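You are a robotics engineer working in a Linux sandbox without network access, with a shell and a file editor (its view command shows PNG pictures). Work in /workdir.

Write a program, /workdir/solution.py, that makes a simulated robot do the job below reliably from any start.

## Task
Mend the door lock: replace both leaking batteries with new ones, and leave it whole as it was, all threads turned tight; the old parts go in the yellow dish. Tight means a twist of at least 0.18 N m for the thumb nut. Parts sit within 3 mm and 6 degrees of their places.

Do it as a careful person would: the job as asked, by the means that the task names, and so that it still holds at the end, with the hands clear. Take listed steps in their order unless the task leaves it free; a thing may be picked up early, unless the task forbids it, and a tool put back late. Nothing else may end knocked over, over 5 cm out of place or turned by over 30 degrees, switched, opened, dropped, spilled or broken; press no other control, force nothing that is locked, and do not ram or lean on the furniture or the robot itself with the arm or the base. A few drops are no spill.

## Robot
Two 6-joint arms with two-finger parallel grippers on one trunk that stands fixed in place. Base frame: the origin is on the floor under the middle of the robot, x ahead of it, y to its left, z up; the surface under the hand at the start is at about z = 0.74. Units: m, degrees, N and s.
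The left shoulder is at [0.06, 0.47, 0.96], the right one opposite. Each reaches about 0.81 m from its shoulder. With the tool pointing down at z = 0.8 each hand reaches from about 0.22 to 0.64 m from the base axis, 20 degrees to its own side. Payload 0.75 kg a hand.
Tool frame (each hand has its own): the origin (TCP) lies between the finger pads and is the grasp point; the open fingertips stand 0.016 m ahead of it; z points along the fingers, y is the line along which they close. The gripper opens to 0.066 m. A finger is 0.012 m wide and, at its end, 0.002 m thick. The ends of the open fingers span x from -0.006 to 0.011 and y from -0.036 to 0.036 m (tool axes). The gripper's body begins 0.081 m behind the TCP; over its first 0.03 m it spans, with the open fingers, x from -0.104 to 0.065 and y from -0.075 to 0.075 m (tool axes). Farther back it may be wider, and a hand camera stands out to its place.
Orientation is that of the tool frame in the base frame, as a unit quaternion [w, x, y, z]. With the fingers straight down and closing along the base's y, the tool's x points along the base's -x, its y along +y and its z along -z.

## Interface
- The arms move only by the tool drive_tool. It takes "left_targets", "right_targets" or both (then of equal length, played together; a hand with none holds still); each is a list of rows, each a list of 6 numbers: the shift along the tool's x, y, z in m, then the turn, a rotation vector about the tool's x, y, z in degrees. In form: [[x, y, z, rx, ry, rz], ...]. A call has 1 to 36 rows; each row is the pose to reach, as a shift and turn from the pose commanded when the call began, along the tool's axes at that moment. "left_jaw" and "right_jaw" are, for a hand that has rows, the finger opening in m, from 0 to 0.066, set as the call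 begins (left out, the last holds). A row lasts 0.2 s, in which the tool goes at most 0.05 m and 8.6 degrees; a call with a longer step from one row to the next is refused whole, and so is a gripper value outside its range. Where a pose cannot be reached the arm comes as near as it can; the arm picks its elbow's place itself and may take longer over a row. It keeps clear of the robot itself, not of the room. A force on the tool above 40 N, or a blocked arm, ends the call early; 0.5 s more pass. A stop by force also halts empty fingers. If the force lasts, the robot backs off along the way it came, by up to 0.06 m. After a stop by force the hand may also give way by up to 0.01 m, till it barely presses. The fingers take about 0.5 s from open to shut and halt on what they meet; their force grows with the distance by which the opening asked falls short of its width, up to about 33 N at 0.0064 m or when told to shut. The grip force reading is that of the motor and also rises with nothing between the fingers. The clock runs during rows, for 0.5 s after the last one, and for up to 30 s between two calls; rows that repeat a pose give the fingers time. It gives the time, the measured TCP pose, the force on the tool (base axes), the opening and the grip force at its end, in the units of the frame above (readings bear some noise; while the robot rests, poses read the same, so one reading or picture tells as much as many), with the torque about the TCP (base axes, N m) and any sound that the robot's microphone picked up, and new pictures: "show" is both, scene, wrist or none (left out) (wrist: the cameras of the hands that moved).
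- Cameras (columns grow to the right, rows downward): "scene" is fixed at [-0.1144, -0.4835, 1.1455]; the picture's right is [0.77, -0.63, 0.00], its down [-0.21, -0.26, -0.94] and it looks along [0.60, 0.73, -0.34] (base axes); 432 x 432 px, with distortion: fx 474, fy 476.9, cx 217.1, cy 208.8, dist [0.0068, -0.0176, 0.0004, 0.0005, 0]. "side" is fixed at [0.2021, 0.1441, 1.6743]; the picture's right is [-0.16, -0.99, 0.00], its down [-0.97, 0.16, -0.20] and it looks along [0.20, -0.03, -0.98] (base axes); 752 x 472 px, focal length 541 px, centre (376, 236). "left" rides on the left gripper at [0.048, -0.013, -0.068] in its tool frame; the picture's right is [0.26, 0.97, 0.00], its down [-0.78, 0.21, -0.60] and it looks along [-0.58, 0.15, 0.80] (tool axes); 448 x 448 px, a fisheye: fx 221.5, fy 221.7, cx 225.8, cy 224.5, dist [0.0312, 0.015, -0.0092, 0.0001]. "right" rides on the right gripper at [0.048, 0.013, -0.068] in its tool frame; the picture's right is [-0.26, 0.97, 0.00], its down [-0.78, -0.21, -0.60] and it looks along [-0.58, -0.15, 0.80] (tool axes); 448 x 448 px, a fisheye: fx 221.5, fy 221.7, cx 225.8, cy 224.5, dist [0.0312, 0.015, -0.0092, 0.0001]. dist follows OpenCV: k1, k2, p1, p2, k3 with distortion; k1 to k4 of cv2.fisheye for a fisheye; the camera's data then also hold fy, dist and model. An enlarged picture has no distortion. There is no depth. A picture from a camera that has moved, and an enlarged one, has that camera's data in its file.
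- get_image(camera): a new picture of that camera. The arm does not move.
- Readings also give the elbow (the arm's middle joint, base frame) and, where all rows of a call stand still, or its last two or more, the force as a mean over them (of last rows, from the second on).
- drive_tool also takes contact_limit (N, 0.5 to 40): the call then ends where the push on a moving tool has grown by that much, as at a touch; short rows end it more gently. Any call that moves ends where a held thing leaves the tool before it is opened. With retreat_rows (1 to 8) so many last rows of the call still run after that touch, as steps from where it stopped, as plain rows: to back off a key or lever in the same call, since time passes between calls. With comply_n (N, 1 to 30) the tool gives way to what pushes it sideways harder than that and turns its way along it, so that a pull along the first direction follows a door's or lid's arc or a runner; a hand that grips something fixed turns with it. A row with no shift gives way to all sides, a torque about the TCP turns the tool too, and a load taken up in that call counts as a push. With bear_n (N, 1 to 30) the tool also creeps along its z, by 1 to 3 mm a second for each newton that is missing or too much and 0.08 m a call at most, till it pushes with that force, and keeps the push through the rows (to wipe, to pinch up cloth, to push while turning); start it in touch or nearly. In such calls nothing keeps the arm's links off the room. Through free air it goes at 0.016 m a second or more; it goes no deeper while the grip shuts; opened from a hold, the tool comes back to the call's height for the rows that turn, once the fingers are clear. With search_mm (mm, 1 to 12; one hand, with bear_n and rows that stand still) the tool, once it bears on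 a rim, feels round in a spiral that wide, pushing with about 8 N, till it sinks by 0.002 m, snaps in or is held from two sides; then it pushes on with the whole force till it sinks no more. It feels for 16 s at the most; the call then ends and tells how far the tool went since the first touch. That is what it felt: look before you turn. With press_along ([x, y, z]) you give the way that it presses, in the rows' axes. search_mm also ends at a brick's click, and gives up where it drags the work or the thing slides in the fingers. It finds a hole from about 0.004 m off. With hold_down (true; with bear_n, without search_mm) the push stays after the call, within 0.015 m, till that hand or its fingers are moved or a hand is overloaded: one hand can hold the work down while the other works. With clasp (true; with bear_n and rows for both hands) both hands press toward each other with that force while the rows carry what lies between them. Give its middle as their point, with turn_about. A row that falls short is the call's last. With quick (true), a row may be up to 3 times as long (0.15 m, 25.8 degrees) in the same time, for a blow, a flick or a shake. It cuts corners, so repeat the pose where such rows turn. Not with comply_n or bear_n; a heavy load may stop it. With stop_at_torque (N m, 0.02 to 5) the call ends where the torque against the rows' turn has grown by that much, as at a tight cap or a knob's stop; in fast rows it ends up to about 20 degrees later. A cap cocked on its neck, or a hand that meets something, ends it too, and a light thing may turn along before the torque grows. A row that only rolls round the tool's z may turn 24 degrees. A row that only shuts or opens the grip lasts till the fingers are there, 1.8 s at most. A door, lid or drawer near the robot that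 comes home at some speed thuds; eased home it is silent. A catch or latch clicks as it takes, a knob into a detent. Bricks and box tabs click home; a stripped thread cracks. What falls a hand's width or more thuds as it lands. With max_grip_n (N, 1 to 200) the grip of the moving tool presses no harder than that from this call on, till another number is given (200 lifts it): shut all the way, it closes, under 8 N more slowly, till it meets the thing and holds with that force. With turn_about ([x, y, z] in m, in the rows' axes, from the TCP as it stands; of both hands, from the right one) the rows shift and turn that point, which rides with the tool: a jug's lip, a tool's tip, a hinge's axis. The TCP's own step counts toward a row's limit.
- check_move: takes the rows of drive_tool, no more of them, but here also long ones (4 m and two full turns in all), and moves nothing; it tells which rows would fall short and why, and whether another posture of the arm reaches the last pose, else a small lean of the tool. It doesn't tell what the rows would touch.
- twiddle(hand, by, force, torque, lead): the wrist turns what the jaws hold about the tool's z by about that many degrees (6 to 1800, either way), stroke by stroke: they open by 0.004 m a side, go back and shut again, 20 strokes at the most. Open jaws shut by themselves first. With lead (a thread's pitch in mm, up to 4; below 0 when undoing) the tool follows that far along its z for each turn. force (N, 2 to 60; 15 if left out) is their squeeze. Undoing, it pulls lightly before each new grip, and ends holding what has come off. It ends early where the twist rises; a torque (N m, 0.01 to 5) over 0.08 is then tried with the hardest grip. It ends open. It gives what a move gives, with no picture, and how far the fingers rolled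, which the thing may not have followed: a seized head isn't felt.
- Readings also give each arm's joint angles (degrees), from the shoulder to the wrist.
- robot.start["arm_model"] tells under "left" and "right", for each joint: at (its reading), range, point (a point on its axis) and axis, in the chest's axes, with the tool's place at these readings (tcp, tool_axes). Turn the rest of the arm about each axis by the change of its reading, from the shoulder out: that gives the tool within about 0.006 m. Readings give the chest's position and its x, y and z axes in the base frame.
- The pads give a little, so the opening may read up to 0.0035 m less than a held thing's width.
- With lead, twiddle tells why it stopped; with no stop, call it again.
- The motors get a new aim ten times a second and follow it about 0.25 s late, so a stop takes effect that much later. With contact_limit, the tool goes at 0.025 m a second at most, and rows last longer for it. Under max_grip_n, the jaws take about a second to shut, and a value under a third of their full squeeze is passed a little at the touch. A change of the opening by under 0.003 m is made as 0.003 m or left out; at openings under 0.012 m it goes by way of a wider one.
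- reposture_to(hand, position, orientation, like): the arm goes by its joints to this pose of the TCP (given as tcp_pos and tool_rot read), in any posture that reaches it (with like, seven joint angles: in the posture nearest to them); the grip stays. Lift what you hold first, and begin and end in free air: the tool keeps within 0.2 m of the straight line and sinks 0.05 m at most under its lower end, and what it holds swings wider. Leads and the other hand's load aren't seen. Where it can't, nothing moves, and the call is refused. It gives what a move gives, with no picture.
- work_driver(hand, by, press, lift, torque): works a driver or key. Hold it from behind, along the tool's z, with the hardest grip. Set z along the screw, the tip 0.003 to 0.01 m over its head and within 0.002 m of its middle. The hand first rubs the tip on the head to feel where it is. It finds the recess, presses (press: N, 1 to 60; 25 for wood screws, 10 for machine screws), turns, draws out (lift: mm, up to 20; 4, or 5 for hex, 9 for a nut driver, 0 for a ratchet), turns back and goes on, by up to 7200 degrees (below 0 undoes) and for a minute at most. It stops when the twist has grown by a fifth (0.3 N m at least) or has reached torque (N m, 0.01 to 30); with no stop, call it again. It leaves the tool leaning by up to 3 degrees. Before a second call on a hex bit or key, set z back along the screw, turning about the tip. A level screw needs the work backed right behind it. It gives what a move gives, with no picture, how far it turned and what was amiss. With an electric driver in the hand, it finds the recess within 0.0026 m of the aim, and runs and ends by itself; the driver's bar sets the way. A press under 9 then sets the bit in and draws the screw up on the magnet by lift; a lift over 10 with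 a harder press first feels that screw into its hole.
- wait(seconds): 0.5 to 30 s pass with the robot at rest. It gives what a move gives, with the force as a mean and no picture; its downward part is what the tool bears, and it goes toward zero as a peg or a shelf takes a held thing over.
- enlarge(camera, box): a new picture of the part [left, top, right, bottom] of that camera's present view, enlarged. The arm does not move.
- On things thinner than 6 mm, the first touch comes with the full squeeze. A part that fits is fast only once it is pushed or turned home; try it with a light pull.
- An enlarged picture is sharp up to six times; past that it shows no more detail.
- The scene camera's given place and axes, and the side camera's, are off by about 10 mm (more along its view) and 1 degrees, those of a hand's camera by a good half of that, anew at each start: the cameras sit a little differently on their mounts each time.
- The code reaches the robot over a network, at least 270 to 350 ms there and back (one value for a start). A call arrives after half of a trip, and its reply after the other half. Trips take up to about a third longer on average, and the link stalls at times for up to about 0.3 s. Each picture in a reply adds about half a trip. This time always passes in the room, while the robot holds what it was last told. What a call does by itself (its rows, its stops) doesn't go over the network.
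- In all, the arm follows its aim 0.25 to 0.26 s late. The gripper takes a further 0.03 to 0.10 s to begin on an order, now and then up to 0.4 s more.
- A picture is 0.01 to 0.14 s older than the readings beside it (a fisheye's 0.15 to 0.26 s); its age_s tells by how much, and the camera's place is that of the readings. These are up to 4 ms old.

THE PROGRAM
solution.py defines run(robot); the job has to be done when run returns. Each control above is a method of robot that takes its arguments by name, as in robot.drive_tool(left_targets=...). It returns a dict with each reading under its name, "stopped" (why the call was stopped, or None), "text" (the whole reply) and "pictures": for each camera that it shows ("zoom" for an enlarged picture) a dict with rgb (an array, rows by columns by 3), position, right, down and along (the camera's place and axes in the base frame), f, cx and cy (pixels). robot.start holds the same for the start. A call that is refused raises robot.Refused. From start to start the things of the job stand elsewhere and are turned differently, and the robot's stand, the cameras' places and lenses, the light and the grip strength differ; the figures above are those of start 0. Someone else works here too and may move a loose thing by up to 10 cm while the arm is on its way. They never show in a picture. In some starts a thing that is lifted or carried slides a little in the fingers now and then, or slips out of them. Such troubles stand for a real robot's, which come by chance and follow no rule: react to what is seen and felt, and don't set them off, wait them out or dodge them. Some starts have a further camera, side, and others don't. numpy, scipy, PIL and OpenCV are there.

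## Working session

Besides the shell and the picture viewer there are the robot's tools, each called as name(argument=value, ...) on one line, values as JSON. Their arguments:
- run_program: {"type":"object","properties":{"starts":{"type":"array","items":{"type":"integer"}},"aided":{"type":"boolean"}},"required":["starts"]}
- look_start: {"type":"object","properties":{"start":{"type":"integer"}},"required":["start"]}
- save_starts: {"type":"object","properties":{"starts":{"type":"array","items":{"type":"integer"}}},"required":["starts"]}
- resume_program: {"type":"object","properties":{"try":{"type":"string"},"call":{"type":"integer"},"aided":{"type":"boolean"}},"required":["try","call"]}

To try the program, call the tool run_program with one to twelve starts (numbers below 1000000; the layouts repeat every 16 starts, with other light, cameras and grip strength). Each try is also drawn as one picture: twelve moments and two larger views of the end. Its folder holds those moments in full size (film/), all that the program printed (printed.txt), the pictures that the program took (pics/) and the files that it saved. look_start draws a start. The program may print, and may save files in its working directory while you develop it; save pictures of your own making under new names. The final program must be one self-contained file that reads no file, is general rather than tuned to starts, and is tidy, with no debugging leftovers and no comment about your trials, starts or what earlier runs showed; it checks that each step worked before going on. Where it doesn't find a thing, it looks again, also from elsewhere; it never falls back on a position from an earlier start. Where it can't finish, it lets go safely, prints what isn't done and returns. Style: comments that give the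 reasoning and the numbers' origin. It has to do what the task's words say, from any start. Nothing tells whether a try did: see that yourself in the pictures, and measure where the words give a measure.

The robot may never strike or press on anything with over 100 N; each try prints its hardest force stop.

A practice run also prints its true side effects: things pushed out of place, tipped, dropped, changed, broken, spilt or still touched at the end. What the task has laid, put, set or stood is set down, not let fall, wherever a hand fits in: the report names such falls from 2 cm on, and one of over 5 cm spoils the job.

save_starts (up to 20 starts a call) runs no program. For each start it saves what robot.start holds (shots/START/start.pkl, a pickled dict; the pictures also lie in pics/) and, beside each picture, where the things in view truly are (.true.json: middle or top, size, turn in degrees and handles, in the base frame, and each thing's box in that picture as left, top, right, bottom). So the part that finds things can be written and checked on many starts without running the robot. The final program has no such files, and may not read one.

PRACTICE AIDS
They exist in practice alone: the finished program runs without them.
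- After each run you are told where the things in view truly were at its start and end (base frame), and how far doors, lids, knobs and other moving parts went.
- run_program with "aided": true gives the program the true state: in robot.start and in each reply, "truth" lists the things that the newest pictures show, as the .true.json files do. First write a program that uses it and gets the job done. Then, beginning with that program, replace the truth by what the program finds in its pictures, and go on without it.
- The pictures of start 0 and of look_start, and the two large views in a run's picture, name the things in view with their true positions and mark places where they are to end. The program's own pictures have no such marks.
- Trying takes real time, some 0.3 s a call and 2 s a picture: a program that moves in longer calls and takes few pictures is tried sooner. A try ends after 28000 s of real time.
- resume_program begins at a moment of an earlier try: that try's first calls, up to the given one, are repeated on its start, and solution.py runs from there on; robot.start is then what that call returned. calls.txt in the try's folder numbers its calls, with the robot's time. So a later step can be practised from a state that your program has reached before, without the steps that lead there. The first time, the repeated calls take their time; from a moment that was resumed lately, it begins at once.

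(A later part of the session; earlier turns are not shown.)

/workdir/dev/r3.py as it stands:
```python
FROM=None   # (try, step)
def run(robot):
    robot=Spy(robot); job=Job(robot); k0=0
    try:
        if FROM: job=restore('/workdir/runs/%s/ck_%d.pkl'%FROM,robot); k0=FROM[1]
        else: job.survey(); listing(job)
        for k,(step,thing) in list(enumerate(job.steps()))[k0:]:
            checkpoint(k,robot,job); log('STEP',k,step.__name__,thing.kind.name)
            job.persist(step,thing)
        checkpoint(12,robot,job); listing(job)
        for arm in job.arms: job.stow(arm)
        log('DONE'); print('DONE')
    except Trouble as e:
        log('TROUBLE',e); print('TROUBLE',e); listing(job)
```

```bash
cd /workdir; ls; ls dev; wc -l dev/p*.py dev/hooks.py dev/r3.py; cat mk.sh; ls runs
```

```text
__pycache__
a1.py
a10.py
a11.py
a12.py
a13.py
a14.py
a15.py
a2.py
a3.py
a4.py
a5.py
a6.py
a7.py
a8.py
a9.py
b1.py
b2.py
b3.py
b4.py
cal1.pkl
dev
dev_old
dev_old2
fing.pkl
fing2.pkl
lib.py
m.png
m2.png
m_scene.png
map.py
mk.sh
off.py
pics
runs
shots
show.py
solution.py
start0
tools.py
base0.py
e1.py
e2.py
e3.py
e4.py
e5.py
e6.py
e7.py
e8.py
e_ctl.py
e_id.py
hooks.py
kin.py
p0_const.py
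p1_base.py
p2_arm.py
p3_cam.py
p4_fit.py
p5_shapes.py
p6_spot.py
p7_scene.py
p8_hands.py
p9_job.py
r1.py
r2.py
r3.py
r4.py
vis0.py
x_fit.py
x_roll.py
    4 dev/p0_const.py
  114 dev/p1_base.py
  177 dev/p2_arm.py
   39 dev/p3_cam.py
  228 dev/p4_fit.py
  106 dev/p5_shapes.py
   61 dev/p6_spot.py
  165 dev/p7_scene.py
  222 dev/p8_hands.py
  378 dev/p9_job.py
   73 dev/hooks.py
   14 dev/r3.py
 1581 total
#!/bin/bash
cd /workdir; cat dev/p1_base.py dev/p0_const.py dev/p[2-9]*.py dev/hooks.py "$@" > solution.py; python3 -m py_compile solution.py
002_start0
003_start0
004_start0
005_start0
006_start0
006_start5
006_start9
007_start0
008_start0
009_start0
010_start0
011_start0
011_start12
011_start21
011_start3
011_start6
011_start9
012_start0
013_start0
014_start0
015_start32
015_start33
015_start34
015_start35
015_start36
015_start37
015_start38
015_start39
016_start0
017_start0
018_start0
019_start0
020_start0
021_start0
022_start1
022_start2
022_start3
022_start4
022_start5
022_start6
022_start7
022_start8
```

```bash
cd /workdir; cat dev/p1_base.py dev/p0_const.py dev/p2_arm.py dev/p3_cam.py
```

```text
from collections import namedtuple
from itertools import product
from operator import itemgetter

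import cv2
import numpy as np
from scipy.linalg import block_diag
from scipy.spatial.transform import Rotation
from scipy.ndimage import gaussian_filter1d, maximum_filter1d

inv = np.linalg.inv
norm = np.linalg.norm
first = itemgetter(0)
MM = 0.001
X, Y, Z = np.eye(3)


def rot(degrees):
    return Rotation.from_rotvec(np.radians(degrees)).as_matrix()


def rotvec(R):
    return np.degrees(Rotation.from_matrix(R[:3, :3]).as_rotvec())


def pose(R=None, p=(0, 0, 0)):
    T = np.eye(4)
    if R is not None:
        T[:3, :3] = R[:3, :3]
    T[:3, 3] = p
    return T


def shift(x=0.0, y=0.0, z=0.0):
    return pose(None, (x, y, z))


def spin(degrees):
    return pose(rot([0, 0, degrees]))


def apply(T, points):
    return np.asarray(points, float) @ T[:3, :3].T + T[:3, 3]


def unit(v):
    v = np.asarray(v, float)
    return v / np.maximum(norm(v, axis=-1, keepdims=True), 1e-12)


def heading(v):
    return np.degrees(np.arctan2(v[1], v[0]))


def wrap(degrees, period=360):
    return (degrees + period / 2) % period - period / 2


def angle(a, b):
    return np.degrees(np.arccos(np.clip(unit(a) @ unit(b), -1, 1)))


def turn_onto(a, b):
    return rot(angle(a, b) * unit(np.cross(a, b)))


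def block(half, centre=(0, 0, 0), step=np.inf):
    sides = [np.linspace(-h, h, int(2 * h / step) + 2) if h else [0.0] for h in half]
    return np.stack(np.meshgrid(*sides), -1).reshape(-1, 3) + centre


def cheapest(options, surcharge):
    best = np.inf, None
    for cost, option in sorted(options, key=first):
        if cost >= best[0]:
            break
        best = min(best, (cost + surcharge(option), option), key=first)
    log('   cheapest %.2f' % best[0], [o.side if isinstance(o, Arm) else o for o in best[1] or ()])
    return best[1]


DOWN = pose(np.diag([-1.0, 1.0, -1.0]))
JOINTS = [0, 1, 3, 4, 5, 6]


class Chain:
    def __init__(self, start, side):
        model, chest = start["arm_model"][side], np.array(start["chest position"])
        self.at = np.array(model["at"])[JOINTS]
        self.limits = np.array(model["range"])[JOINTS]
        self.points = np.array(model["point"])[JOINTS] + chest
        self.axes = unit(np.array(model["axis"])[JOINTS])
        axes = Rotation.from_matrix(np.array(model["tool_axes"]).T).as_matrix()
        self.tool = pose(axes, np.array(model["tcp"]) + chest)

    def forward(self, q):
        turns = rot(self.axes * (q - self.at)[:, None])
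        T, axes, points = np.eye(4), np.zeros((6, 3)), np.zeros((6, 3))
        for i in range(6):
            axes[i], points[i] = T[:3, :3] @ self.axes[i], apply(T, self.points[i])
            T = T @ pose(turns[i], self.points[i] - turns[i] @ self.points[i])
        T = T @ self.tool
        return T, np.vstack([np.radians(np.cross(axes, T[:3, 3] - points)).T, axes.T])

    def solve(self, T, q):
        q = np.array(q, float)
        for _ in range(40):
            now, J = self.forward(q)
            miss = np.r_[T[:3, 3] - now[:3, 3], rotvec(T[:3, :3] @ now[:3, :3].T)]
            if norm(miss[:3]) < 1e-6 and norm(miss[3:]) < 1e-3:
                return q
            step = np.linalg.lstsq(J, miss, rcond=None)[0]
            q += step * min(1.0, 20 / np.abs(step).max())
        return None
MOUNT_PLACE = {"left": (0.0475, -0.0128, -0.0678), "right": (0.0475, 0.0128, -0.0678)}
MOUNT_AXES = {side: Rotation.from_matrix([[0.256 * s, -0.7757, -0.5769], [0.9667, 0.2054 * s, 0.1527 * s],
                                          [0.0, -0.5967, 0.8024]]).as_matrix()
              for side, s in (("left", 1), ("right", -1))}


class Trouble(Exception):
    pass


class Arm:
    HALF_PLAY = np.array([0.18, 1.1, 0.45, 0.14, 0.2, 0.18])

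    def __init__(self, robot, side):
        self.robot, self.side = robot, side
        self.chain = Chain(robot.start, side)
        self.offsets = np.zeros(6)
        self.mount = pose(MOUNT_AXES[side], MOUNT_PLACE[side])
        self.take(robot.start)
        self.aim = self.q.copy()
        self.band = np.c_[np.zeros(6), self.HALF_PLAY]
        self.doubt = np.array([np.diag([h ** 2, (0.2 * h) ** 2]) for h in self.HALF_PLAY])

    def take(self, reply):
        w, x, y, z = reply[self.side + "_tool_rot"]
        T = pose(Rotation.from_quat([x, y, z, w]).as_matrix(), reply[self.side + "_tcp_pos"])
        q = np.array(reply[self.side + "_joint angles"])[JOINTS]
        now, J = self.chain.forward(q)
        miss = np.r_[T[:3, 3] - now[:3, 3], rotvec(T[:3, :3] @ now[:3, :3].T)]
        weight = 1 / np.array([5e-5] * 3 + [0.04] * 3)
        self.q = q + np.linalg.lstsq(np.vstack([J * weight[:, None], np.eye(6) / 0.03]),
                                     np.r_[miss * weight, np.zeros(6)], rcond=None)[0]
        self.read = self.chain.forward(self.q)[0]
        self.width = reply[self.side + "_gripper_width"]
        self.force = np.array(reply[self.side + "_contact_force"])
        self.twist = self.read[:3, 2] @ reply[self.side + "_moment"]
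        self.reply = reply

    def tool_at(self, q):
        return self.chain.forward(q + self.offsets)[0]

    @property
    def tool(self):
        return self.tool_at(self.q)

    @property
    def shoulder(self):
        return self.chain.points[1]

    @property
    def camera(self):
        return self.tool @ self.mount

    def joints_for(self, T, margin=1.5):
        reach = T[:3, 3] - self.shoulder
        seed = np.array([-heading(reach), 25, 85, 0, 65, 0])
        seed[5] = -wrap(heading((inv(self.chain.forward(seed)[0]) @ T)[:2, 0]))
        q = self.chain.solve(T, seed)
        if q is None:
            return None
        q -= self.offsets
        q[5] = wrap(q[5])
        low, high = self.chain.limits.T
        return q if (q > low + margin).all() and (q < high - margin).all() else None

    def reaches(self, T):
        q = self.joints_for(T, 4)
        return q is not None and abs(q[5]) < 166

    def outward(self, point):
        return unit((point - self.shoulder) * [1, 1, 0])

    def lean(self, point, degrees):
        return shift(*point) @ pose(rot(degrees * np.cross(self.outward(point), Z))) @ shift(*-point)

    def resync(self):
        self.aim = self.q + self.band[:, 0]
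        self.doubt[:, 0, 0] += self.HALF_PLAY ** 2

    def send(self, aims, jaw=None, **options):
        back = inv(self.chain.forward(self.aim)[0])
        steps = [back @ self.chain.forward(a)[0] for a in aims]
        options[self.side + "_targets"] = [np.r_[D[:3, 3], rotvec(D)].tolist() for D in steps]
        if jaw is not None:
            options[self.side + "_jaw"] = float(jaw)
        self.take(self.robot.drive_tool(**options))
        self.aim = aims[-1]
        if self.reply["stopped"]:
            self.resync()
        return not self.reply["stopped"]

    def in_rows(self, start, path):
        rows = []
        for a, b in zip([start] + path, path):
            D = inv(self.chain.forward(a)[0]) @ self.chain.forward(b)[0]
            n = int(max(norm(D[:3, 3]) / 0.04, norm(rotvec(D)) / 7.6)) + 1
            rows.extend(np.linspace(a, b, n + 1)[1:])
        return rows

    def follow(self, path, jaw=None, free=True, **options):
        centre, half = self.band.T
        path = self.in_rows(self.q, path)
        start, way, aims = self.q, np.zeros(6), []
        for before, after in zip([start] + path[:-1], path):
            way = np.where(np.abs(after - before) > 0.02, np.sign(after - before), way)
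            if not aims:
                aims.append(before + centre + way * half)
            aims.append(after + centre + way * half)
        aims = self.in_rows(self.aim, aims + aims[-1:] + [path[-1] + centre] * free)
        for i in range(0, len(aims), 36):
            if not self.send(aims[i:i + 36], jaw, **options):
                return False
        if free:
            for j in np.flatnonzero(way):
                P, h = self.doubt[j], np.array([1.0, way[j]])
                P += np.diag([0.03, 0.01]) ** 2 * (1 + norm((self.q - start)[:3]) ** 2) * self.HALF_PLAY[j] ** 2 + np.diag([0.04 ** 2, 0])
                gain = P @ h / (h @ P @ h + 0.1 ** 2)
                self.band[j] += gain * np.clip(path[-1][j] - self.q[j], -1, 1)
                P -= np.outer(gain, h @ P)
            self.band[:, 1] = np.clip(self.band[:, 1], 0.4 * self.HALF_PLAY, 1.7 * self.HALF_PLAY)
        return True

    def line(self, T, step=0.03):
        goal = self.joints_for(T)
        if goal is None:
            raise Trouble("a pose is out of the %s arm's reach" % self.side)
        here, turn = self.tool[:3, 3], np.abs(goal - self.q)
        n = int(np.ceil(max(1, norm(T[:3, 3] - here) / step, (turn[0] + turn[3] + turn[5] + turn[4]) / 7)))
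        path = []
        for t in np.arange(1, n + 1) / n:
            q = self.q + self.offsets + t * (goal - self.q)
            straight = self.chain.solve(pose(self.chain.forward(q)[0], here + t * (T[:3, 3] - here)), q)
            path.append((q if straight is None else straight) - self.offsets)
        return path

    def move(self, T, step=0.03, **options):
        return self.follow(self.line(T, step), **options)

    def settle(self, T, within=0.5 * MM, tries=5):
        for _ in range(tries):
            miss = T[:3, 3] - self.tool[:3, 3]
            turn = norm(rotvec(inv(self.tool) @ T))
            if norm(miss[:2]) < within and abs(miss[2]) < 2 * within and turn < 0.8:
                return True
            if norm(miss[:2]) < 2.5 * MM and abs(miss[2]) < 2 * within and turn < 0.8:
                J = self.chain.forward(self.q)[1]
                wrist = np.zeros(6)
                wrist[3:5] = np.linalg.solve(J[:2, 3:5], miss[:2])
                self.follow([self.q + wrist])
            else:
                self.move(T)
        return False

    def lower(self, T):
        for _ in range(3):
            if not self.move(T, 0.005):
                return False
            if (inv(T) @ self.tool)[2, 3] > -0.8 * MM:
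                break
        return (inv(T) @ self.tool)[2, 3] > -3 * MM

    def jaws(self, opening, **options):
        self.send([self.aim] * 4, opening, **options)

    def roll(self, to, rate=22, **options):
        n = max(1, int(np.ceil(abs(to - self.aim[5]) / rate)))
        for wrists in np.array_split(np.linspace(self.aim[5], to, n + 1)[1:], (n + 35) // 36):
            options[self.side + "_targets"] = [[0, 0, 0, 0, 0, self.aim[5] - wrist] for wrist in wrists]
            self.take(self.robot.drive_tool(**options))
            self.aim = np.r_[self.aim[:5], wrists[-1]]
            if self.reply["stopped"]:
                self.resync()
                return False
        return True

    def settled_twist(self):
        twists = []
        for _ in range(3):
            self.take(self.robot.wait(seconds=0.5))
            twists.append(self.twist)
        return np.mean(twists)


class View:
    def __init__(self, picture):
        self.rgb = picture["rgb"]
        self.image = self.rgb.astype(np.float32)
        self.soft = cv2.GaussianBlur(self.image, (0, 0), 1.5)
        self.grain = max(0.15, 1.5 * np.median(np.abs(cv2.Sobel(cv2.blur(self.image @ LIGHT, (3, 3)), -1, 1, 0) / 8)))
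        self.focal = np.array([picture["f"], picture.get("fy", picture["f"])])
        self.centre = np.array([picture["cx"], picture["cy"]])
        self.fisheye = picture["dist"] if picture.get("model") == "fisheye" else None

    def project(self, P):
        if self.fisheye is None:
            return P[..., :2] / np.maximum(P[..., 2:], 1e-4) * self.focal + self.centre
        r = np.maximum(np.hypot(P[..., 0], P[..., 1]), 1e-9)
        t = np.arctan2(r, P[..., 2])
        bent = t * np.polyval([*self.fisheye[::-1], 1], t * t)
        return P[..., :2] * (bent / r)[..., None] * self.focal + self.centre

    def ray(self, pixels):
        m = (np.asarray(pixels, float) - self.centre) / self.focal
        if self.fisheye is None:
            return unit(np.concatenate([m, np.ones_like(m[..., :1])], -1))
        t = bent = np.maximum(norm(m, axis=-1), 1e-9)
        for _ in range(8):
            t = bent / np.polyval([*self.fisheye[::-1], 1], t * t)
        return np.concatenate([m * (np.sin(t) / bent)[..., None], np.cos(t)[..., None]], -1)

    def shows(self, P, margin=4):
        pixels = self.project(P)
        inside = (pixels > margin) & (pixels < np.array(self.rgb.shape[1::-1]) - 1 - margin)
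        return inside.all(-1) & (P[..., 2] > 0.01) & (unit(P)[..., 2] > 0.48)

    def sample(self, pixels, image=None):
        flat = pixels.reshape(len(pixels), -1, 2).astype(np.float32)
        colours = cv2.remap(self.image if image is None else image, flat, None, cv2.INTER_LINEAR,
                            borderMode=cv2.BORDER_REPLICATE)
        return colours.reshape(*pixels.shape[:-1], -1)
```

```bash
cd /workdir; cat dev/p4_fit.py dev/p5_shapes.py dev/p6_spot.py
```

```text
ANY = np.zeros(3)
LIGHT = np.array([0.58, 0.58, 0.58])
WARM = np.array([0.7, 0.3, -1.0])
RED = np.array([1.0, -1.3, 0.3])
BLUE = np.array([-0.8, -0.2, 1.0])
ORANGE = np.array([1.0, -0.2, -0.8])
GREY = np.array([0.3, -2.4, 1.6])


def edge_rows(points, tangents, inward, tone, weight):
    ones = np.ones((len(points), 1))
    return np.c_[points, unit(tangents) * ones, unit(inward) * ones, tone * ones, weight * ones, 0 * ones]


def carry(T, rows):
    return np.c_[apply(T, rows[:, :3]), rows[:, 3:6] @ T[:3, :3].T, rows[:, 6:9] @ T[:3, :3].T, rows[:, 9:]]


def line_rows(a, b, inward, tone, weight, step=2 * MM):
    a, b = np.array(a, float), np.array(b, float)
    n = int(np.clip(round(norm(b - a) / step), 2, 60))
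    t = (np.arange(n)[:, None] + 0.75) / (n + 0.5)
    return edge_rows(a + t * (b - a), b - a, inward, tone, weight)


def ring_rows(centre, radius, tone, weight, n=None):
    n = n or max(14, int(radius / (0.3 * MM)))
    t = np.arange(n) * 2 * np.pi / n
    out = np.c_[np.cos(t), np.sin(t), 0 * t]
    return edge_rows(centre + radius * out, np.cross(Z, out), -out, tone, weight)


class Solid(namedtuple("Solid", "place planes half round tone weight", defaults=(None, False, None, 1.0))):
    def heights(self, points):
        return apply(inv(self.place), points) @ self.planes[:, :3].T - self.planes[:, 3]

    def hides(self, points, eye, grow):
        a, b = self.heights(points) - grow, self.heights(eye) - grow
        t = a / np.where(a == b, 1e-12, a - b)
        return np.where(a >= b, t, 0).max(1).clip(min=0) < np.where(a < b, t, 1).min(1).clip(max=1)

    def outline(self, eye):
        eye, half, rows = apply(inv(self.place), eye), self.half, []
        faces = lambda point, normal: ((eye - point) * normal).sum(-1) > 0
        if self.round:
            for end in (-Z, Z):
                rim = ring_rows(half[2] * end, half[0], self.tone, self.weight)
                rim = rim[faces(rim[:, :3], -rim[:, 6:9]) != faces(rim[:, :3], end)]
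                rim[:, 6:9] = unit(rim[:, 6:9] - end)
                rows.append(rim)
            if norm(eye[:2]) > half[0]:
                for side in (-1, 1):
                    out = rot([0, 0, heading(eye) + side * np.degrees(np.arccos(half[0] / norm(eye[:2])))]) @ X
                    rows.append(line_rows(half * (out - Z), half * (out + Z), -out, self.tone, self.weight))
        else:
            for along, u, v in ((X, Y, Z), (Y, Z, X), (Z, X, Y)):
                for a, b in ((u, v), (u, -v), (-u, v), (-u, -v)):
                    if faces(half * a, a) != faces(half * b, b):
                        rows.append(line_rows(half * (a + b - along), half * (a + b + along), -a - b,
                                              self.tone, self.weight))
        return carry(self.place, np.vstack(rows))


class Shape:
    def __init__(self):
        self.rows, self.solids, self.outlined = [np.zeros((0, 14))], [], []

    def line(self, a, b, inward, tone=ANY, weight=1.0, step=2 * MM):
        self.rows.append(line_rows(a, b, inward, tone, weight, step))
        return self

    def ring(self, centre, radius, tone=ANY, weight=1.0, slack=0.0):
        self.rows.append(ring_rows(np.array(centre), radius, tone, weight))
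        self.rows[-1][:, 13] = slack
        return self

    def frame(self, centre, half_x, half_y, tone=ANY, weight=1.0, corner=0.0, step=2 * MM):
        for along, across, a, b in ((X, Y, half_x, half_y), (Y, X, half_y, half_x)):
            for s in (-1, 1):
                middle = centre + s * b * across
                self.line(middle - (a - corner) * along, middle + (a - corner) * along, -s * across, tone, weight, step)
        return self

    def solid(self, solid):
        self.solids.append(solid)
        self.outlined += [solid] * (solid.tone is not None)
        return self

    def box(self, centre, half, tone=None, weight=1.0):
        planes = np.c_[np.r_[np.eye(3), -np.eye(3)], np.tile(half, 2)]
        return self.solid(Solid(shift(*centre), planes, np.array(half), False, tone, weight))

    def basin(self, half, wall, tone):
        self.outlined += Shape().box((0, 0, 0), half, tone).solids
        for side in (X, -X, Y, -Y):
            self.box(side * (np.array(half) - wall / 2), np.where(side, wall / 2, half))
        return self

    def post(self, x, y, foot, top, radius, tone=None, weight=1.0):
        t, half = np.arange(24) * np.pi / 12, np.array([radius, radius, (top - foot) / 2])
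        planes = np.r_[np.c_[np.cos(t), np.sin(t), 0 * t, np.full(24, 0.995 * radius)], [[*Z, half[2]], [*-Z, half[2]]]]
        return self.solid(Solid(shift(x, y, (foot + top) / 2), planes, half, True, tone, weight))

    def wedge(self, *faces):
        planes = np.array([[*unit(normal), unit(normal) @ point] for point, normal in faces])
        return self.solid(Solid(np.eye(4), planes))

    def add(self, other, place=np.eye(4), edges=True):
        self.rows += [carry(place, rows) for rows in other.rows if edges]
        self.solids += [solid._replace(place=place @ solid.place) for solid in other.solids]
        self.outlined += [solid._replace(place=place @ solid.place) for solid in other.outlined if edges]
        return self

    def hides(self, points, eye, grow):
        hidden = np.zeros(len(points), bool)
        for solid in self.solids:
            hidden |= solid.hides(points, eye, grow)
        return hidden

    def edges(self, eye):
        rows = np.vstack(self.rows + [solid.outline(eye) for solid in self.outlined])
        return rows[~self.hides(rows[:, :3], eye, -0.2 * MM)]


class Obstacles:
    def __init__(self, shape):
        planes = [(solid.planes * [1, 1, 1, -1]) @ inv(solid.place) for solid in shape.solids]
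        self.planes, self.firsts = np.vstack(planes), np.cumsum([0] + [len(p) for p in planes[:-1]])

    def clearance(self, points):
        heights = self.planes[:, :3] @ points.T + self.planes[:, 3:]
        return np.maximum.reduceat(heights, self.firsts).min(0)


def nudge(T, x):
    return T @ pose(rot(x[3:]), x[:3])


def gap(A, B):
    D = inv(A) @ B
    return np.r_[D[:3, 3], rotvec(D)]


class Sketch:
    def __init__(self, view, shape, T, blind):
        e = shape.edges(inv(T)[:3, 3])
        P = apply(T, e[:, :3])
        e = e[view.shows(P) & ~blind.hides(P, np.zeros(3), 0.7 * MM)]
        self.pixels, self.weights = view.project(apply(T, e[:, :3])), e[:, 12]
        towards = lambda d: (view.project(apply(T, e[:, :3] + 1e-5 * d)) - self.pixels) / 1e-5
        normals = unit(towards(e[:, 3:6]))[:, ::-1] * [1, -1]
        self.normals = normals * np.where((towards(e[:, 6:9]) * normals).sum(1) < 0, -1, 1)[:, None]
        self.tones = e[:, 9:12]
        G = np.stack([towards(axis) for axis in np.eye(3)], 2)
        self.slack = e[:, 13] * norm(towards(e[:, 6:9]), axis=1)
        self.motion = np.concatenate([G, np.radians(np.cross(e[:, None, :3], G))], 2)


def toned(slopes, tones):
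    return np.where(tones.any(-1), (slopes * tones).sum(-1), np.abs(slopes @ LIGHT))


def edge_candidates(view, sketch, reach):
    s = np.arange(-reach - 2, reach + 2.01, 0.5)
    across, along = sketch.normals[:, None, None], sketch.normals[:, None, None, ::-1] * [1, -1]
    grid = sketch.pixels[:, None, None] + s[:, None, None] * across + np.arange(-2, 3)[:, None] * along
    strips = view.sample(grid).mean(2)
    g = toned(2 * gaussian_filter1d(strips, 1.5, axis=1, order=1, mode="nearest"), sketch.tones[:, None])
    left, mid, right = g[:, :-2], g[:, 1:-1], g[:, 2:]
    peaks = np.where((mid >= left) & (mid > right) & (mid > 0), mid, 0)
    best = np.argsort(-peaks, axis=1)[:, :6]
    pick = lambda a: np.take_along_axis(a, best, 1)
    offset = s[1:-1][best] + 0.25 * pick(left - right) / np.minimum(pick(left - 2 * mid + right), -1e-6)
    strength = pick(peaks)
    clear = strength ** 2 / (strength ** 2 + (3 * view.grain) ** 2)
    return np.clip(offset, -reach - 2, reach + 2), clear ** 2 * (strength / np.maximum(strength[:, :1], 1e-6)) ** 0.35


Fit = namedtuple("Fit", "place information share count")


def fit(view, shape, blind, guess, covariance, start, reaches=(8, 4, 2)):
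    prior, T = block_diag(inv(covariance), 1 / 0.5 ** 2), start
    for reach in reaches:
        sketch = Sketch(view, shape, T, blind)
        if len(sketch.pixels) < 24:
            return Fit(guess, np.zeros((6, 6)), 0.0, 0)
        offsets, merit = edge_candidates(view, sketch, reach + int(sketch.slack.max()))
        J = np.c_[np.einsum("nij,ni->nj", sketch.motion, sketch.normals), sketch.tones.any(1)]
        x, away = np.zeros(7), np.r_[gap(guess, T), 0]
        for sigma in np.geomspace(reach / 2, max(0.5, reach / 5), 6):
            miss, variance = offsets - (J @ x)[:, None], sigma ** 2 + sketch.slack ** 2
            belief = merit * np.exp(-0.5 * miss ** 2 / variance[:, None])
            belief *= (sketch.weights / (belief.sum(1) + 0.15) / (variance + 1))[:, None]
            H = J.T @ (J * belief.sum(1)[:, None])
            x += np.linalg.solve(H + prior, J.T @ (belief * miss).sum(1) - prior @ (away + x))
        T = nudge(T, x[:6])
    found = (merit * (np.abs(offsets - (J @ x)[:, None]) < 1.2 + sketch.slack[:, None])).max(1)
    information = H[:6, :6] - np.outer(H[:6, 6], H[6, :6]) / (H[6, 6] + prior[6, 6])
    return Fit(T, information, float(np.average(found, weights=sketch.weights)), len(found))


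def search(view, shape, blind, guess, covariance, tries=4):
    sketch = Sketch(view, shape, guess, blind)
    if len(sketch.pixels) < 24:
        return Fit(guess, np.zeros((6, 6)), 0.0, 0)
    some = slice(None, None, len(sketch.pixels) // 160 + 1)
    random, root = np.random.default_rng(0), np.linalg.cholesky(covariance)
    x = 1.2 * random.normal(size=(2500, 6)) @ root.T
    for narrower in (0.3, 0.12, 0):
        moves = np.einsum("nij,kj->kni", sketch.motion[some], x)
        slopes = (view.sample(sketch.pixels[some] + moves + 3 * sketch.normals[some], view.soft)
                  - view.sample(sketch.pixels[some] + moves - 3 * sketch.normals[some], view.soft))
        g = np.maximum(toned(slopes, sketch.tones[some]), 0)
        order = np.argsort(-(g / (g + 15)) @ sketch.weights[some])
        x, moves = x[order], moves[order]
        if narrower:
            x = np.vstack([x[:40], np.repeat(x[:40], 20, 0) + narrower * random.normal(size=(800, 6)) @ root.T])
    starts = [guess]
    while len(x) and len(starts) < tries:
        starts.append(nudge(guess, x[0]))
        other = np.sqrt(((moves - moves[0]) ** 2).sum(2).mean(1)) > 5
        x, moves = x[other], moves[other]
    fits = [fit(view, shape, blind, guess, covariance, T, (6, 4, 2)) for T in starts]
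    strain = lambda f: gap(guess, f.place) @ np.linalg.solve(covariance, gap(guess, f.place))
    return max(fits, key=lambda f: f.share - 0.004 * strain(f))


TIP = 0.016
PAD = 3.2 * MM
STUD_X, BAY_X = 0.05, 0.019
PILLAR_TOP, STUD_TOP, COVER_TOP, CELL_SEAT = 0.021, 0.043, 0.034, 0.011
CELL_RADIUS, NUT_RADIUS = 8.22 * MM, 12.6 * MM
PLATE_CENTRE, PLATE_HALF = np.array([-0.057, 0, -0.008]), np.array([0.135, 0.034, 0.008])
TABLE_Z, TRAY_Z, DISH_Z, PLATE_Z = 0.74, 0.746, 0.75, 0.762


def fingers(width):
    shape = Shape()
    for s in (-1, 1):
        front, back = np.array([8.13 * MM, s * width / 2, TIP]), np.array([-1.75 * MM, s * width / 2, TIP])
        outer = front + [0.23 * MM, s * 1.28 * MM, 0]
        shape.line(front, back, s * Y, -LIGHT, step=0.6 * MM)
        shape.line(back, back + 0.016 * np.array([-0.139, 0, -1]), X + s * Y, -LIGHT, step=1 * MM)
        shape.line(outer, outer + 0.022 * np.array([0.211, s * 0.406, -1]), -X - s * Y, -LIGHT, step=1 * MM)
        shape.wedge((front, Z), (front, -s * Y), (back, [-1, 0, 0.139]), (outer, [1, 0, 0.211]),
                    (outer, [0, s, 0.406]), (-0.08 * Z, -Z))
    return shape


def finger_points(width):
    d, u, v, s = np.meshgrid(np.r_[0:30:2.5, 30:61:6] * MM, np.linspace(0, 1, 5), (0, 0.5, 1), (-1, 1))
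    points = np.stack([-1.75 * MM - 0.139 * d + u * (10.15 * MM + 0.35 * d),
                       s * (width / 2 + v * (1.3 * MM + 0.406 * d)), TIP - d], -1)
    return points[(u % 1 == 0) | (v % 1 == 0)]


BODY = np.vstack([block((0.0845, 0.075, 0), (-0.0195, 0, -0.081), 0.018), block((0.017, 0.03, 0), (0.048, 0, -0.06), 0.018)])
STAND = Shape().box((0, 0, 0.415), (0.17, 0.8, 0.415))


def lock_shape():
    shape = Shape().frame(-0.057 * X, 0.135, 0.034, LIGHT, 0.7, 0.012, 3 * MM)
    shape.box(PLATE_CENTRE, PLATE_HALF)
    shape.post(-0.15, 0, 0, 0.048, 0.014).box((-0.15, 0.048, 0.042), (0.011, 0.056, 0.006))
    for s in (-1, 1):
        plus = np.array([s * 32.5, 20.5, 0]) * MM
        for along in (X, -X, Y, -Y):
            for across in (np.cross(along, Z), np.cross(Z, along)):
                shape.line(plus + (1.6 * along + across) * MM, plus + (4.5 * along + across) * MM, -across, RED)
        shape.post(s * STUD_X, 0, 0, PILLAR_TOP, 5.9 * MM, -LIGHT)
        shape.post(s * STUD_X, 0, PILLAR_TOP, STUD_TOP - 1.5 * MM, 2.5 * MM, ANY)
        shape.ring((s * STUD_X, 0, STUD_TOP), 1.45 * MM, LIGHT)
        shape.box((s * BAY_X, 0, 1.2 * MM), (6.4 * MM, 0.017, 1.2 * MM), -LIGHT)
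        for end in (-1, 1):
            shape.box((s * BAY_X, end * 0.0192, 0.009), (0.006, 0.002, 0.009))
            for side in (-1, 1):
                shape.box((s * BAY_X + side * 10.4 * MM, end * 0.012, 6.5 * MM), (1.3 * MM, 2.8 * MM, 6.5 * MM), -LIGHT)
    return shape


def cell_shape(body):
    upright = Shape().post(0, 0, -16.2 * MM, 7.4 * MM, CELL_RADIUS, body, 2)
    upright.post(0, 0, 7.4 * MM, 14.6 * MM, CELL_RADIUS, RED, 2)
    return Shape().add(upright, pose(rot([0, 90, 0])))


def nut_shape():
    shape = Shape().post(0, 0, -7 * MM, 6.3 * MM, NUT_RADIUS)
    return shape.ring(6.4 * MM * Z, NUT_RADIUS, WARM, 1.5, 0.35 * MM).ring(6.6 * MM * Z, 3 * MM, -WARM, 1, 0.25 * MM)


def cover_shape():
    shape = Shape().frame(0.017 * Z, 0.066, 0.029, corner=1.5 * MM).box((0, 0, 0), (0.066, 0.029, 0.017))
    return shape.ring((STUD_X, 0, 0.017), 3.5 * MM, -LIGHT, 2).ring((-STUD_X, 0, 0.017), 3.5 * MM, -LIGHT, 2)


def strap_shape():
    shape = Shape().box((0, 0, 0), (0.058, 0.008, 4.5 * MM), ORANGE)
    return shape.ring((STUD_X, 0, 4.5 * MM), 3.6 * MM, -LIGHT, 0.5).ring((-STUD_X, 0, 4.5 * MM), 3.6 * MM, -LIGHT, 0.5)


def rest_shape():
    shape = Shape().box(-4.5 * MM * Z, (0.04, 0.024, 3 * MM), LIGHT)
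    return shape.box(3 * MM * Z, (0.033, 0.015, 4.5 * MM))


def leaflet_shape():
    return Shape().wedge((0 * Z, [0, -1, 0.73]), (0.215 * X, X), (-0.215 * X, -X), (0.2 * Y, Y), (0 * Z, -Z))


Patch = namedtuple("Patch", "colour x y half_x half_y")
Kind = namedtuple("Kind", "name shape half yaws face patches bite", defaults=(None,) * 5)

LOCK = Kind("lock", lock_shape(), (0.07, 0.034, PLATE_Z - TRAY_Z), (0, 180), 0.048,
            [Patch("yellow", x, 0, 0.011, 0.011) for x in (-STUD_X, STUD_X)])
NUT = Kind("thumb nut", nut_shape(), (NUT_RADIUS, NUT_RADIUS, 0.007), (0, 1), 0.003, [Patch("yellow", 0, 0, 0.012, 0.012)], 5 * MM)
COVER = Kind("cover", cover_shape(), (0.066, 0.029, 0.017), (0, 180), 0.005, [Patch("dark", 0, 0, 0.068, 0.031)], 2 * MM)
STRAP = Kind("strap", strap_shape(), (0.058, 0.008, 4.5 * MM), (0, 180), 0.002, [Patch("orange", 0, 0, 0.058, 0.008)], 3.3 * MM)
FRESH = Kind("fresh cell", cell_shape(BLUE), (0.017, CELL_RADIUS, CELL_RADIUS), (0, 360), 0,
             [Patch("blue", -0.004, 0, 0.012, 0.008), Patch("red", 0.011, 0, 0.003, 0.007)], 6 * MM)
LEAKING = Kind("leaking cell", cell_shape(ANY), FRESH.half, (0, 360), 0,
               [Patch("brown", -0.004, 0, 0.012, 0.008), Patch("red", 0.011, 0, 0.003, 0.007)], 6 * MM)
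DISH = Kind("yellow dish", Shape().basin((0.06, 0.045, 0.0125), 3 * MM, WARM), (0.06, 0.045, 0.0125), (0, 180), 0.005,
            [Patch("yellow", 0, 0, 0.06, 0.045)])
TRAY = Kind("tray", Shape().basin((0.29, 0.15, 0.007), 6 * MM, GREY), (0.29, 0.15, 0.007), (0, 180), 0.007,
            [Patch("not green", 0, 0, 0.29, 0.15)])
REST = Kind("cell rest", rest_shape(), (0.04, 0.024, 7.5 * MM), (0, 180), -0.002, [Patch("white", 0, 0, 0.04, 0.024)])
TUB = Kind("tub", Shape().basin((0.06, 0.04, 0.01), 3 * MM, -LIGHT), (0.06, 0.04, 0.01), (0, 180), 0.005,
           [Patch("deep green", 0, 0, 0.06, 0.04)])
LEAFLET = Kind("leaflet", leaflet_shape(), (0.21, 0, 0), (-120, -60), 0, [Patch("white", 0, 0.01, 0.21, 0.01)])
CELLS = FRESH, LEAKING


BENCH_LOW, BENCH_HIGH = np.array([0.17, -0.46]), np.array([0.72, 0.60])


def colour_mask(rgb, seen, colour):
    r, g, b = np.moveaxis(rgb + 5.0, -1, 0)
    light = r + g + b
    green = (g * g > 1.16 * r * b) & (r < 1.15 * g)
    table = np.median(light[green & seen]) if (green & seen).any() else light.max()
    grey = ~green & (b > 0.7 * r) & (b < 1.3 * r)
    return {"blue": (b > 1.6 * r) & (b > 1.2 * g),
            "red": (r > 1.65 * g) & (b > 0.65 * g),
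            "orange": (r > 1.55 * g) & (b < 0.65 * g),
            "yellow": (r > 1.1 * g) & (r < 1.6 * g) & (b < 0.55 * g),
            "brown": (r > 1.15 * g) & (b < 0.75 * g) | (light > table),
            "deep green": (g > 1.25 * r) & (g > 1.25 * b),
            "not green": ~green,
            "white": grey & (light > table),
            "dark": grey & (light < 0.47 * table)}[colour]


def spot(shots, kind, floor=TRAY_Z, least=0.4):
    size = min(min(p.half_x, p.half_y) for p in kind.patches)
    step, border = np.clip(size / 8, 2 * MM, 4 * MM), np.clip(size / 4, 5 * MM, 0.02)
    xs, ys = (np.arange(a, b, step) for a, b in zip(BENCH_LOW, BENCH_HIGH))
    points = np.stack(np.broadcast_arrays(xs[:, None], ys, floor + kind.half[2] + kind.face), -1)
    looks = [shot.colours(points) for shot in shots]
    times = sum(seen for _, seen in looks)
    maps = {p.colour: np.dstack([sum(colour_mask(rgb, seen, p.colour) & seen for rgb, seen in looks) / times.clip(1),
                                 times.clip(0, 1)]).astype(np.float32) for p in kind.patches}
    lead = kind.patches[0]
    anchors = points[cv2.blur(maps[lead.colour][..., 0], (5, 5)) > 0.3]
    anchors = anchors[np.random.default_rng(0).permutation(len(anchors))[:3000]]
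    if not len(anchors):
        return []

    def share(turn, colour, x, y, half_x, half_y, least_seen):
        u, v = np.meshgrid(*(np.linspace(-0.9, 0.9, int(np.clip(h / step, 3, 10))) * h for h in (half_x, half_y)))
        grid = apply(turn, np.c_[u.ravel() + x - lead.x, v.ravel() + y - lead.y, 0 * u.ravel()])
        cells = ((anchors[:, None, :2] + grid[:, :2] - BENCH_LOW) / step)[..., ::-1].astype(np.float32)
        hit, seen = cv2.remap(maps[colour], cells, None, cv2.INTER_LINEAR).mean(1).T
        return hit / np.maximum(seen, least_seen)

    low, high = kind.yaws
    turns = [spin(yaw) for yaw in np.arange(low, high, np.degrees(border / max(kind.half)) * 0.8)]
    scores = []
    for turn in turns:
        fits = []
        for colour, x, y, a, b in kind.patches:
            sides = [(x, y - b - border, a, border / 2), (x, y + b + border, a, border / 2),
                     (x - a - border, y, border / 2, b), (x + a + border, y, border / 2, b)]
            spill = np.array([share(turn, colour, *side, 0.3) for side in sides[:1 if kind is LEAFLET else 4]])
            fits.append(share(turn, colour, x, y, a, b, 0.7) - (spill.max(0) + spill.mean(0)) / 2)
        scores.append((np.min(fits, axis=0) + np.mean(fits, axis=0)) / 2)
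    best, way, found = np.max(scores, axis=0), np.argmax(scores, axis=0), []
    while best.max() > least:
        i = best.argmax()
        found.append((best[i], shift(*anchors[i]) @ turns[way[i]] @ shift(-lead.x, -lead.y, -kind.face)))
        best[norm(anchors - anchors[i], axis=1) < 1.6 * max(kind.half)] = 0
    return found
```

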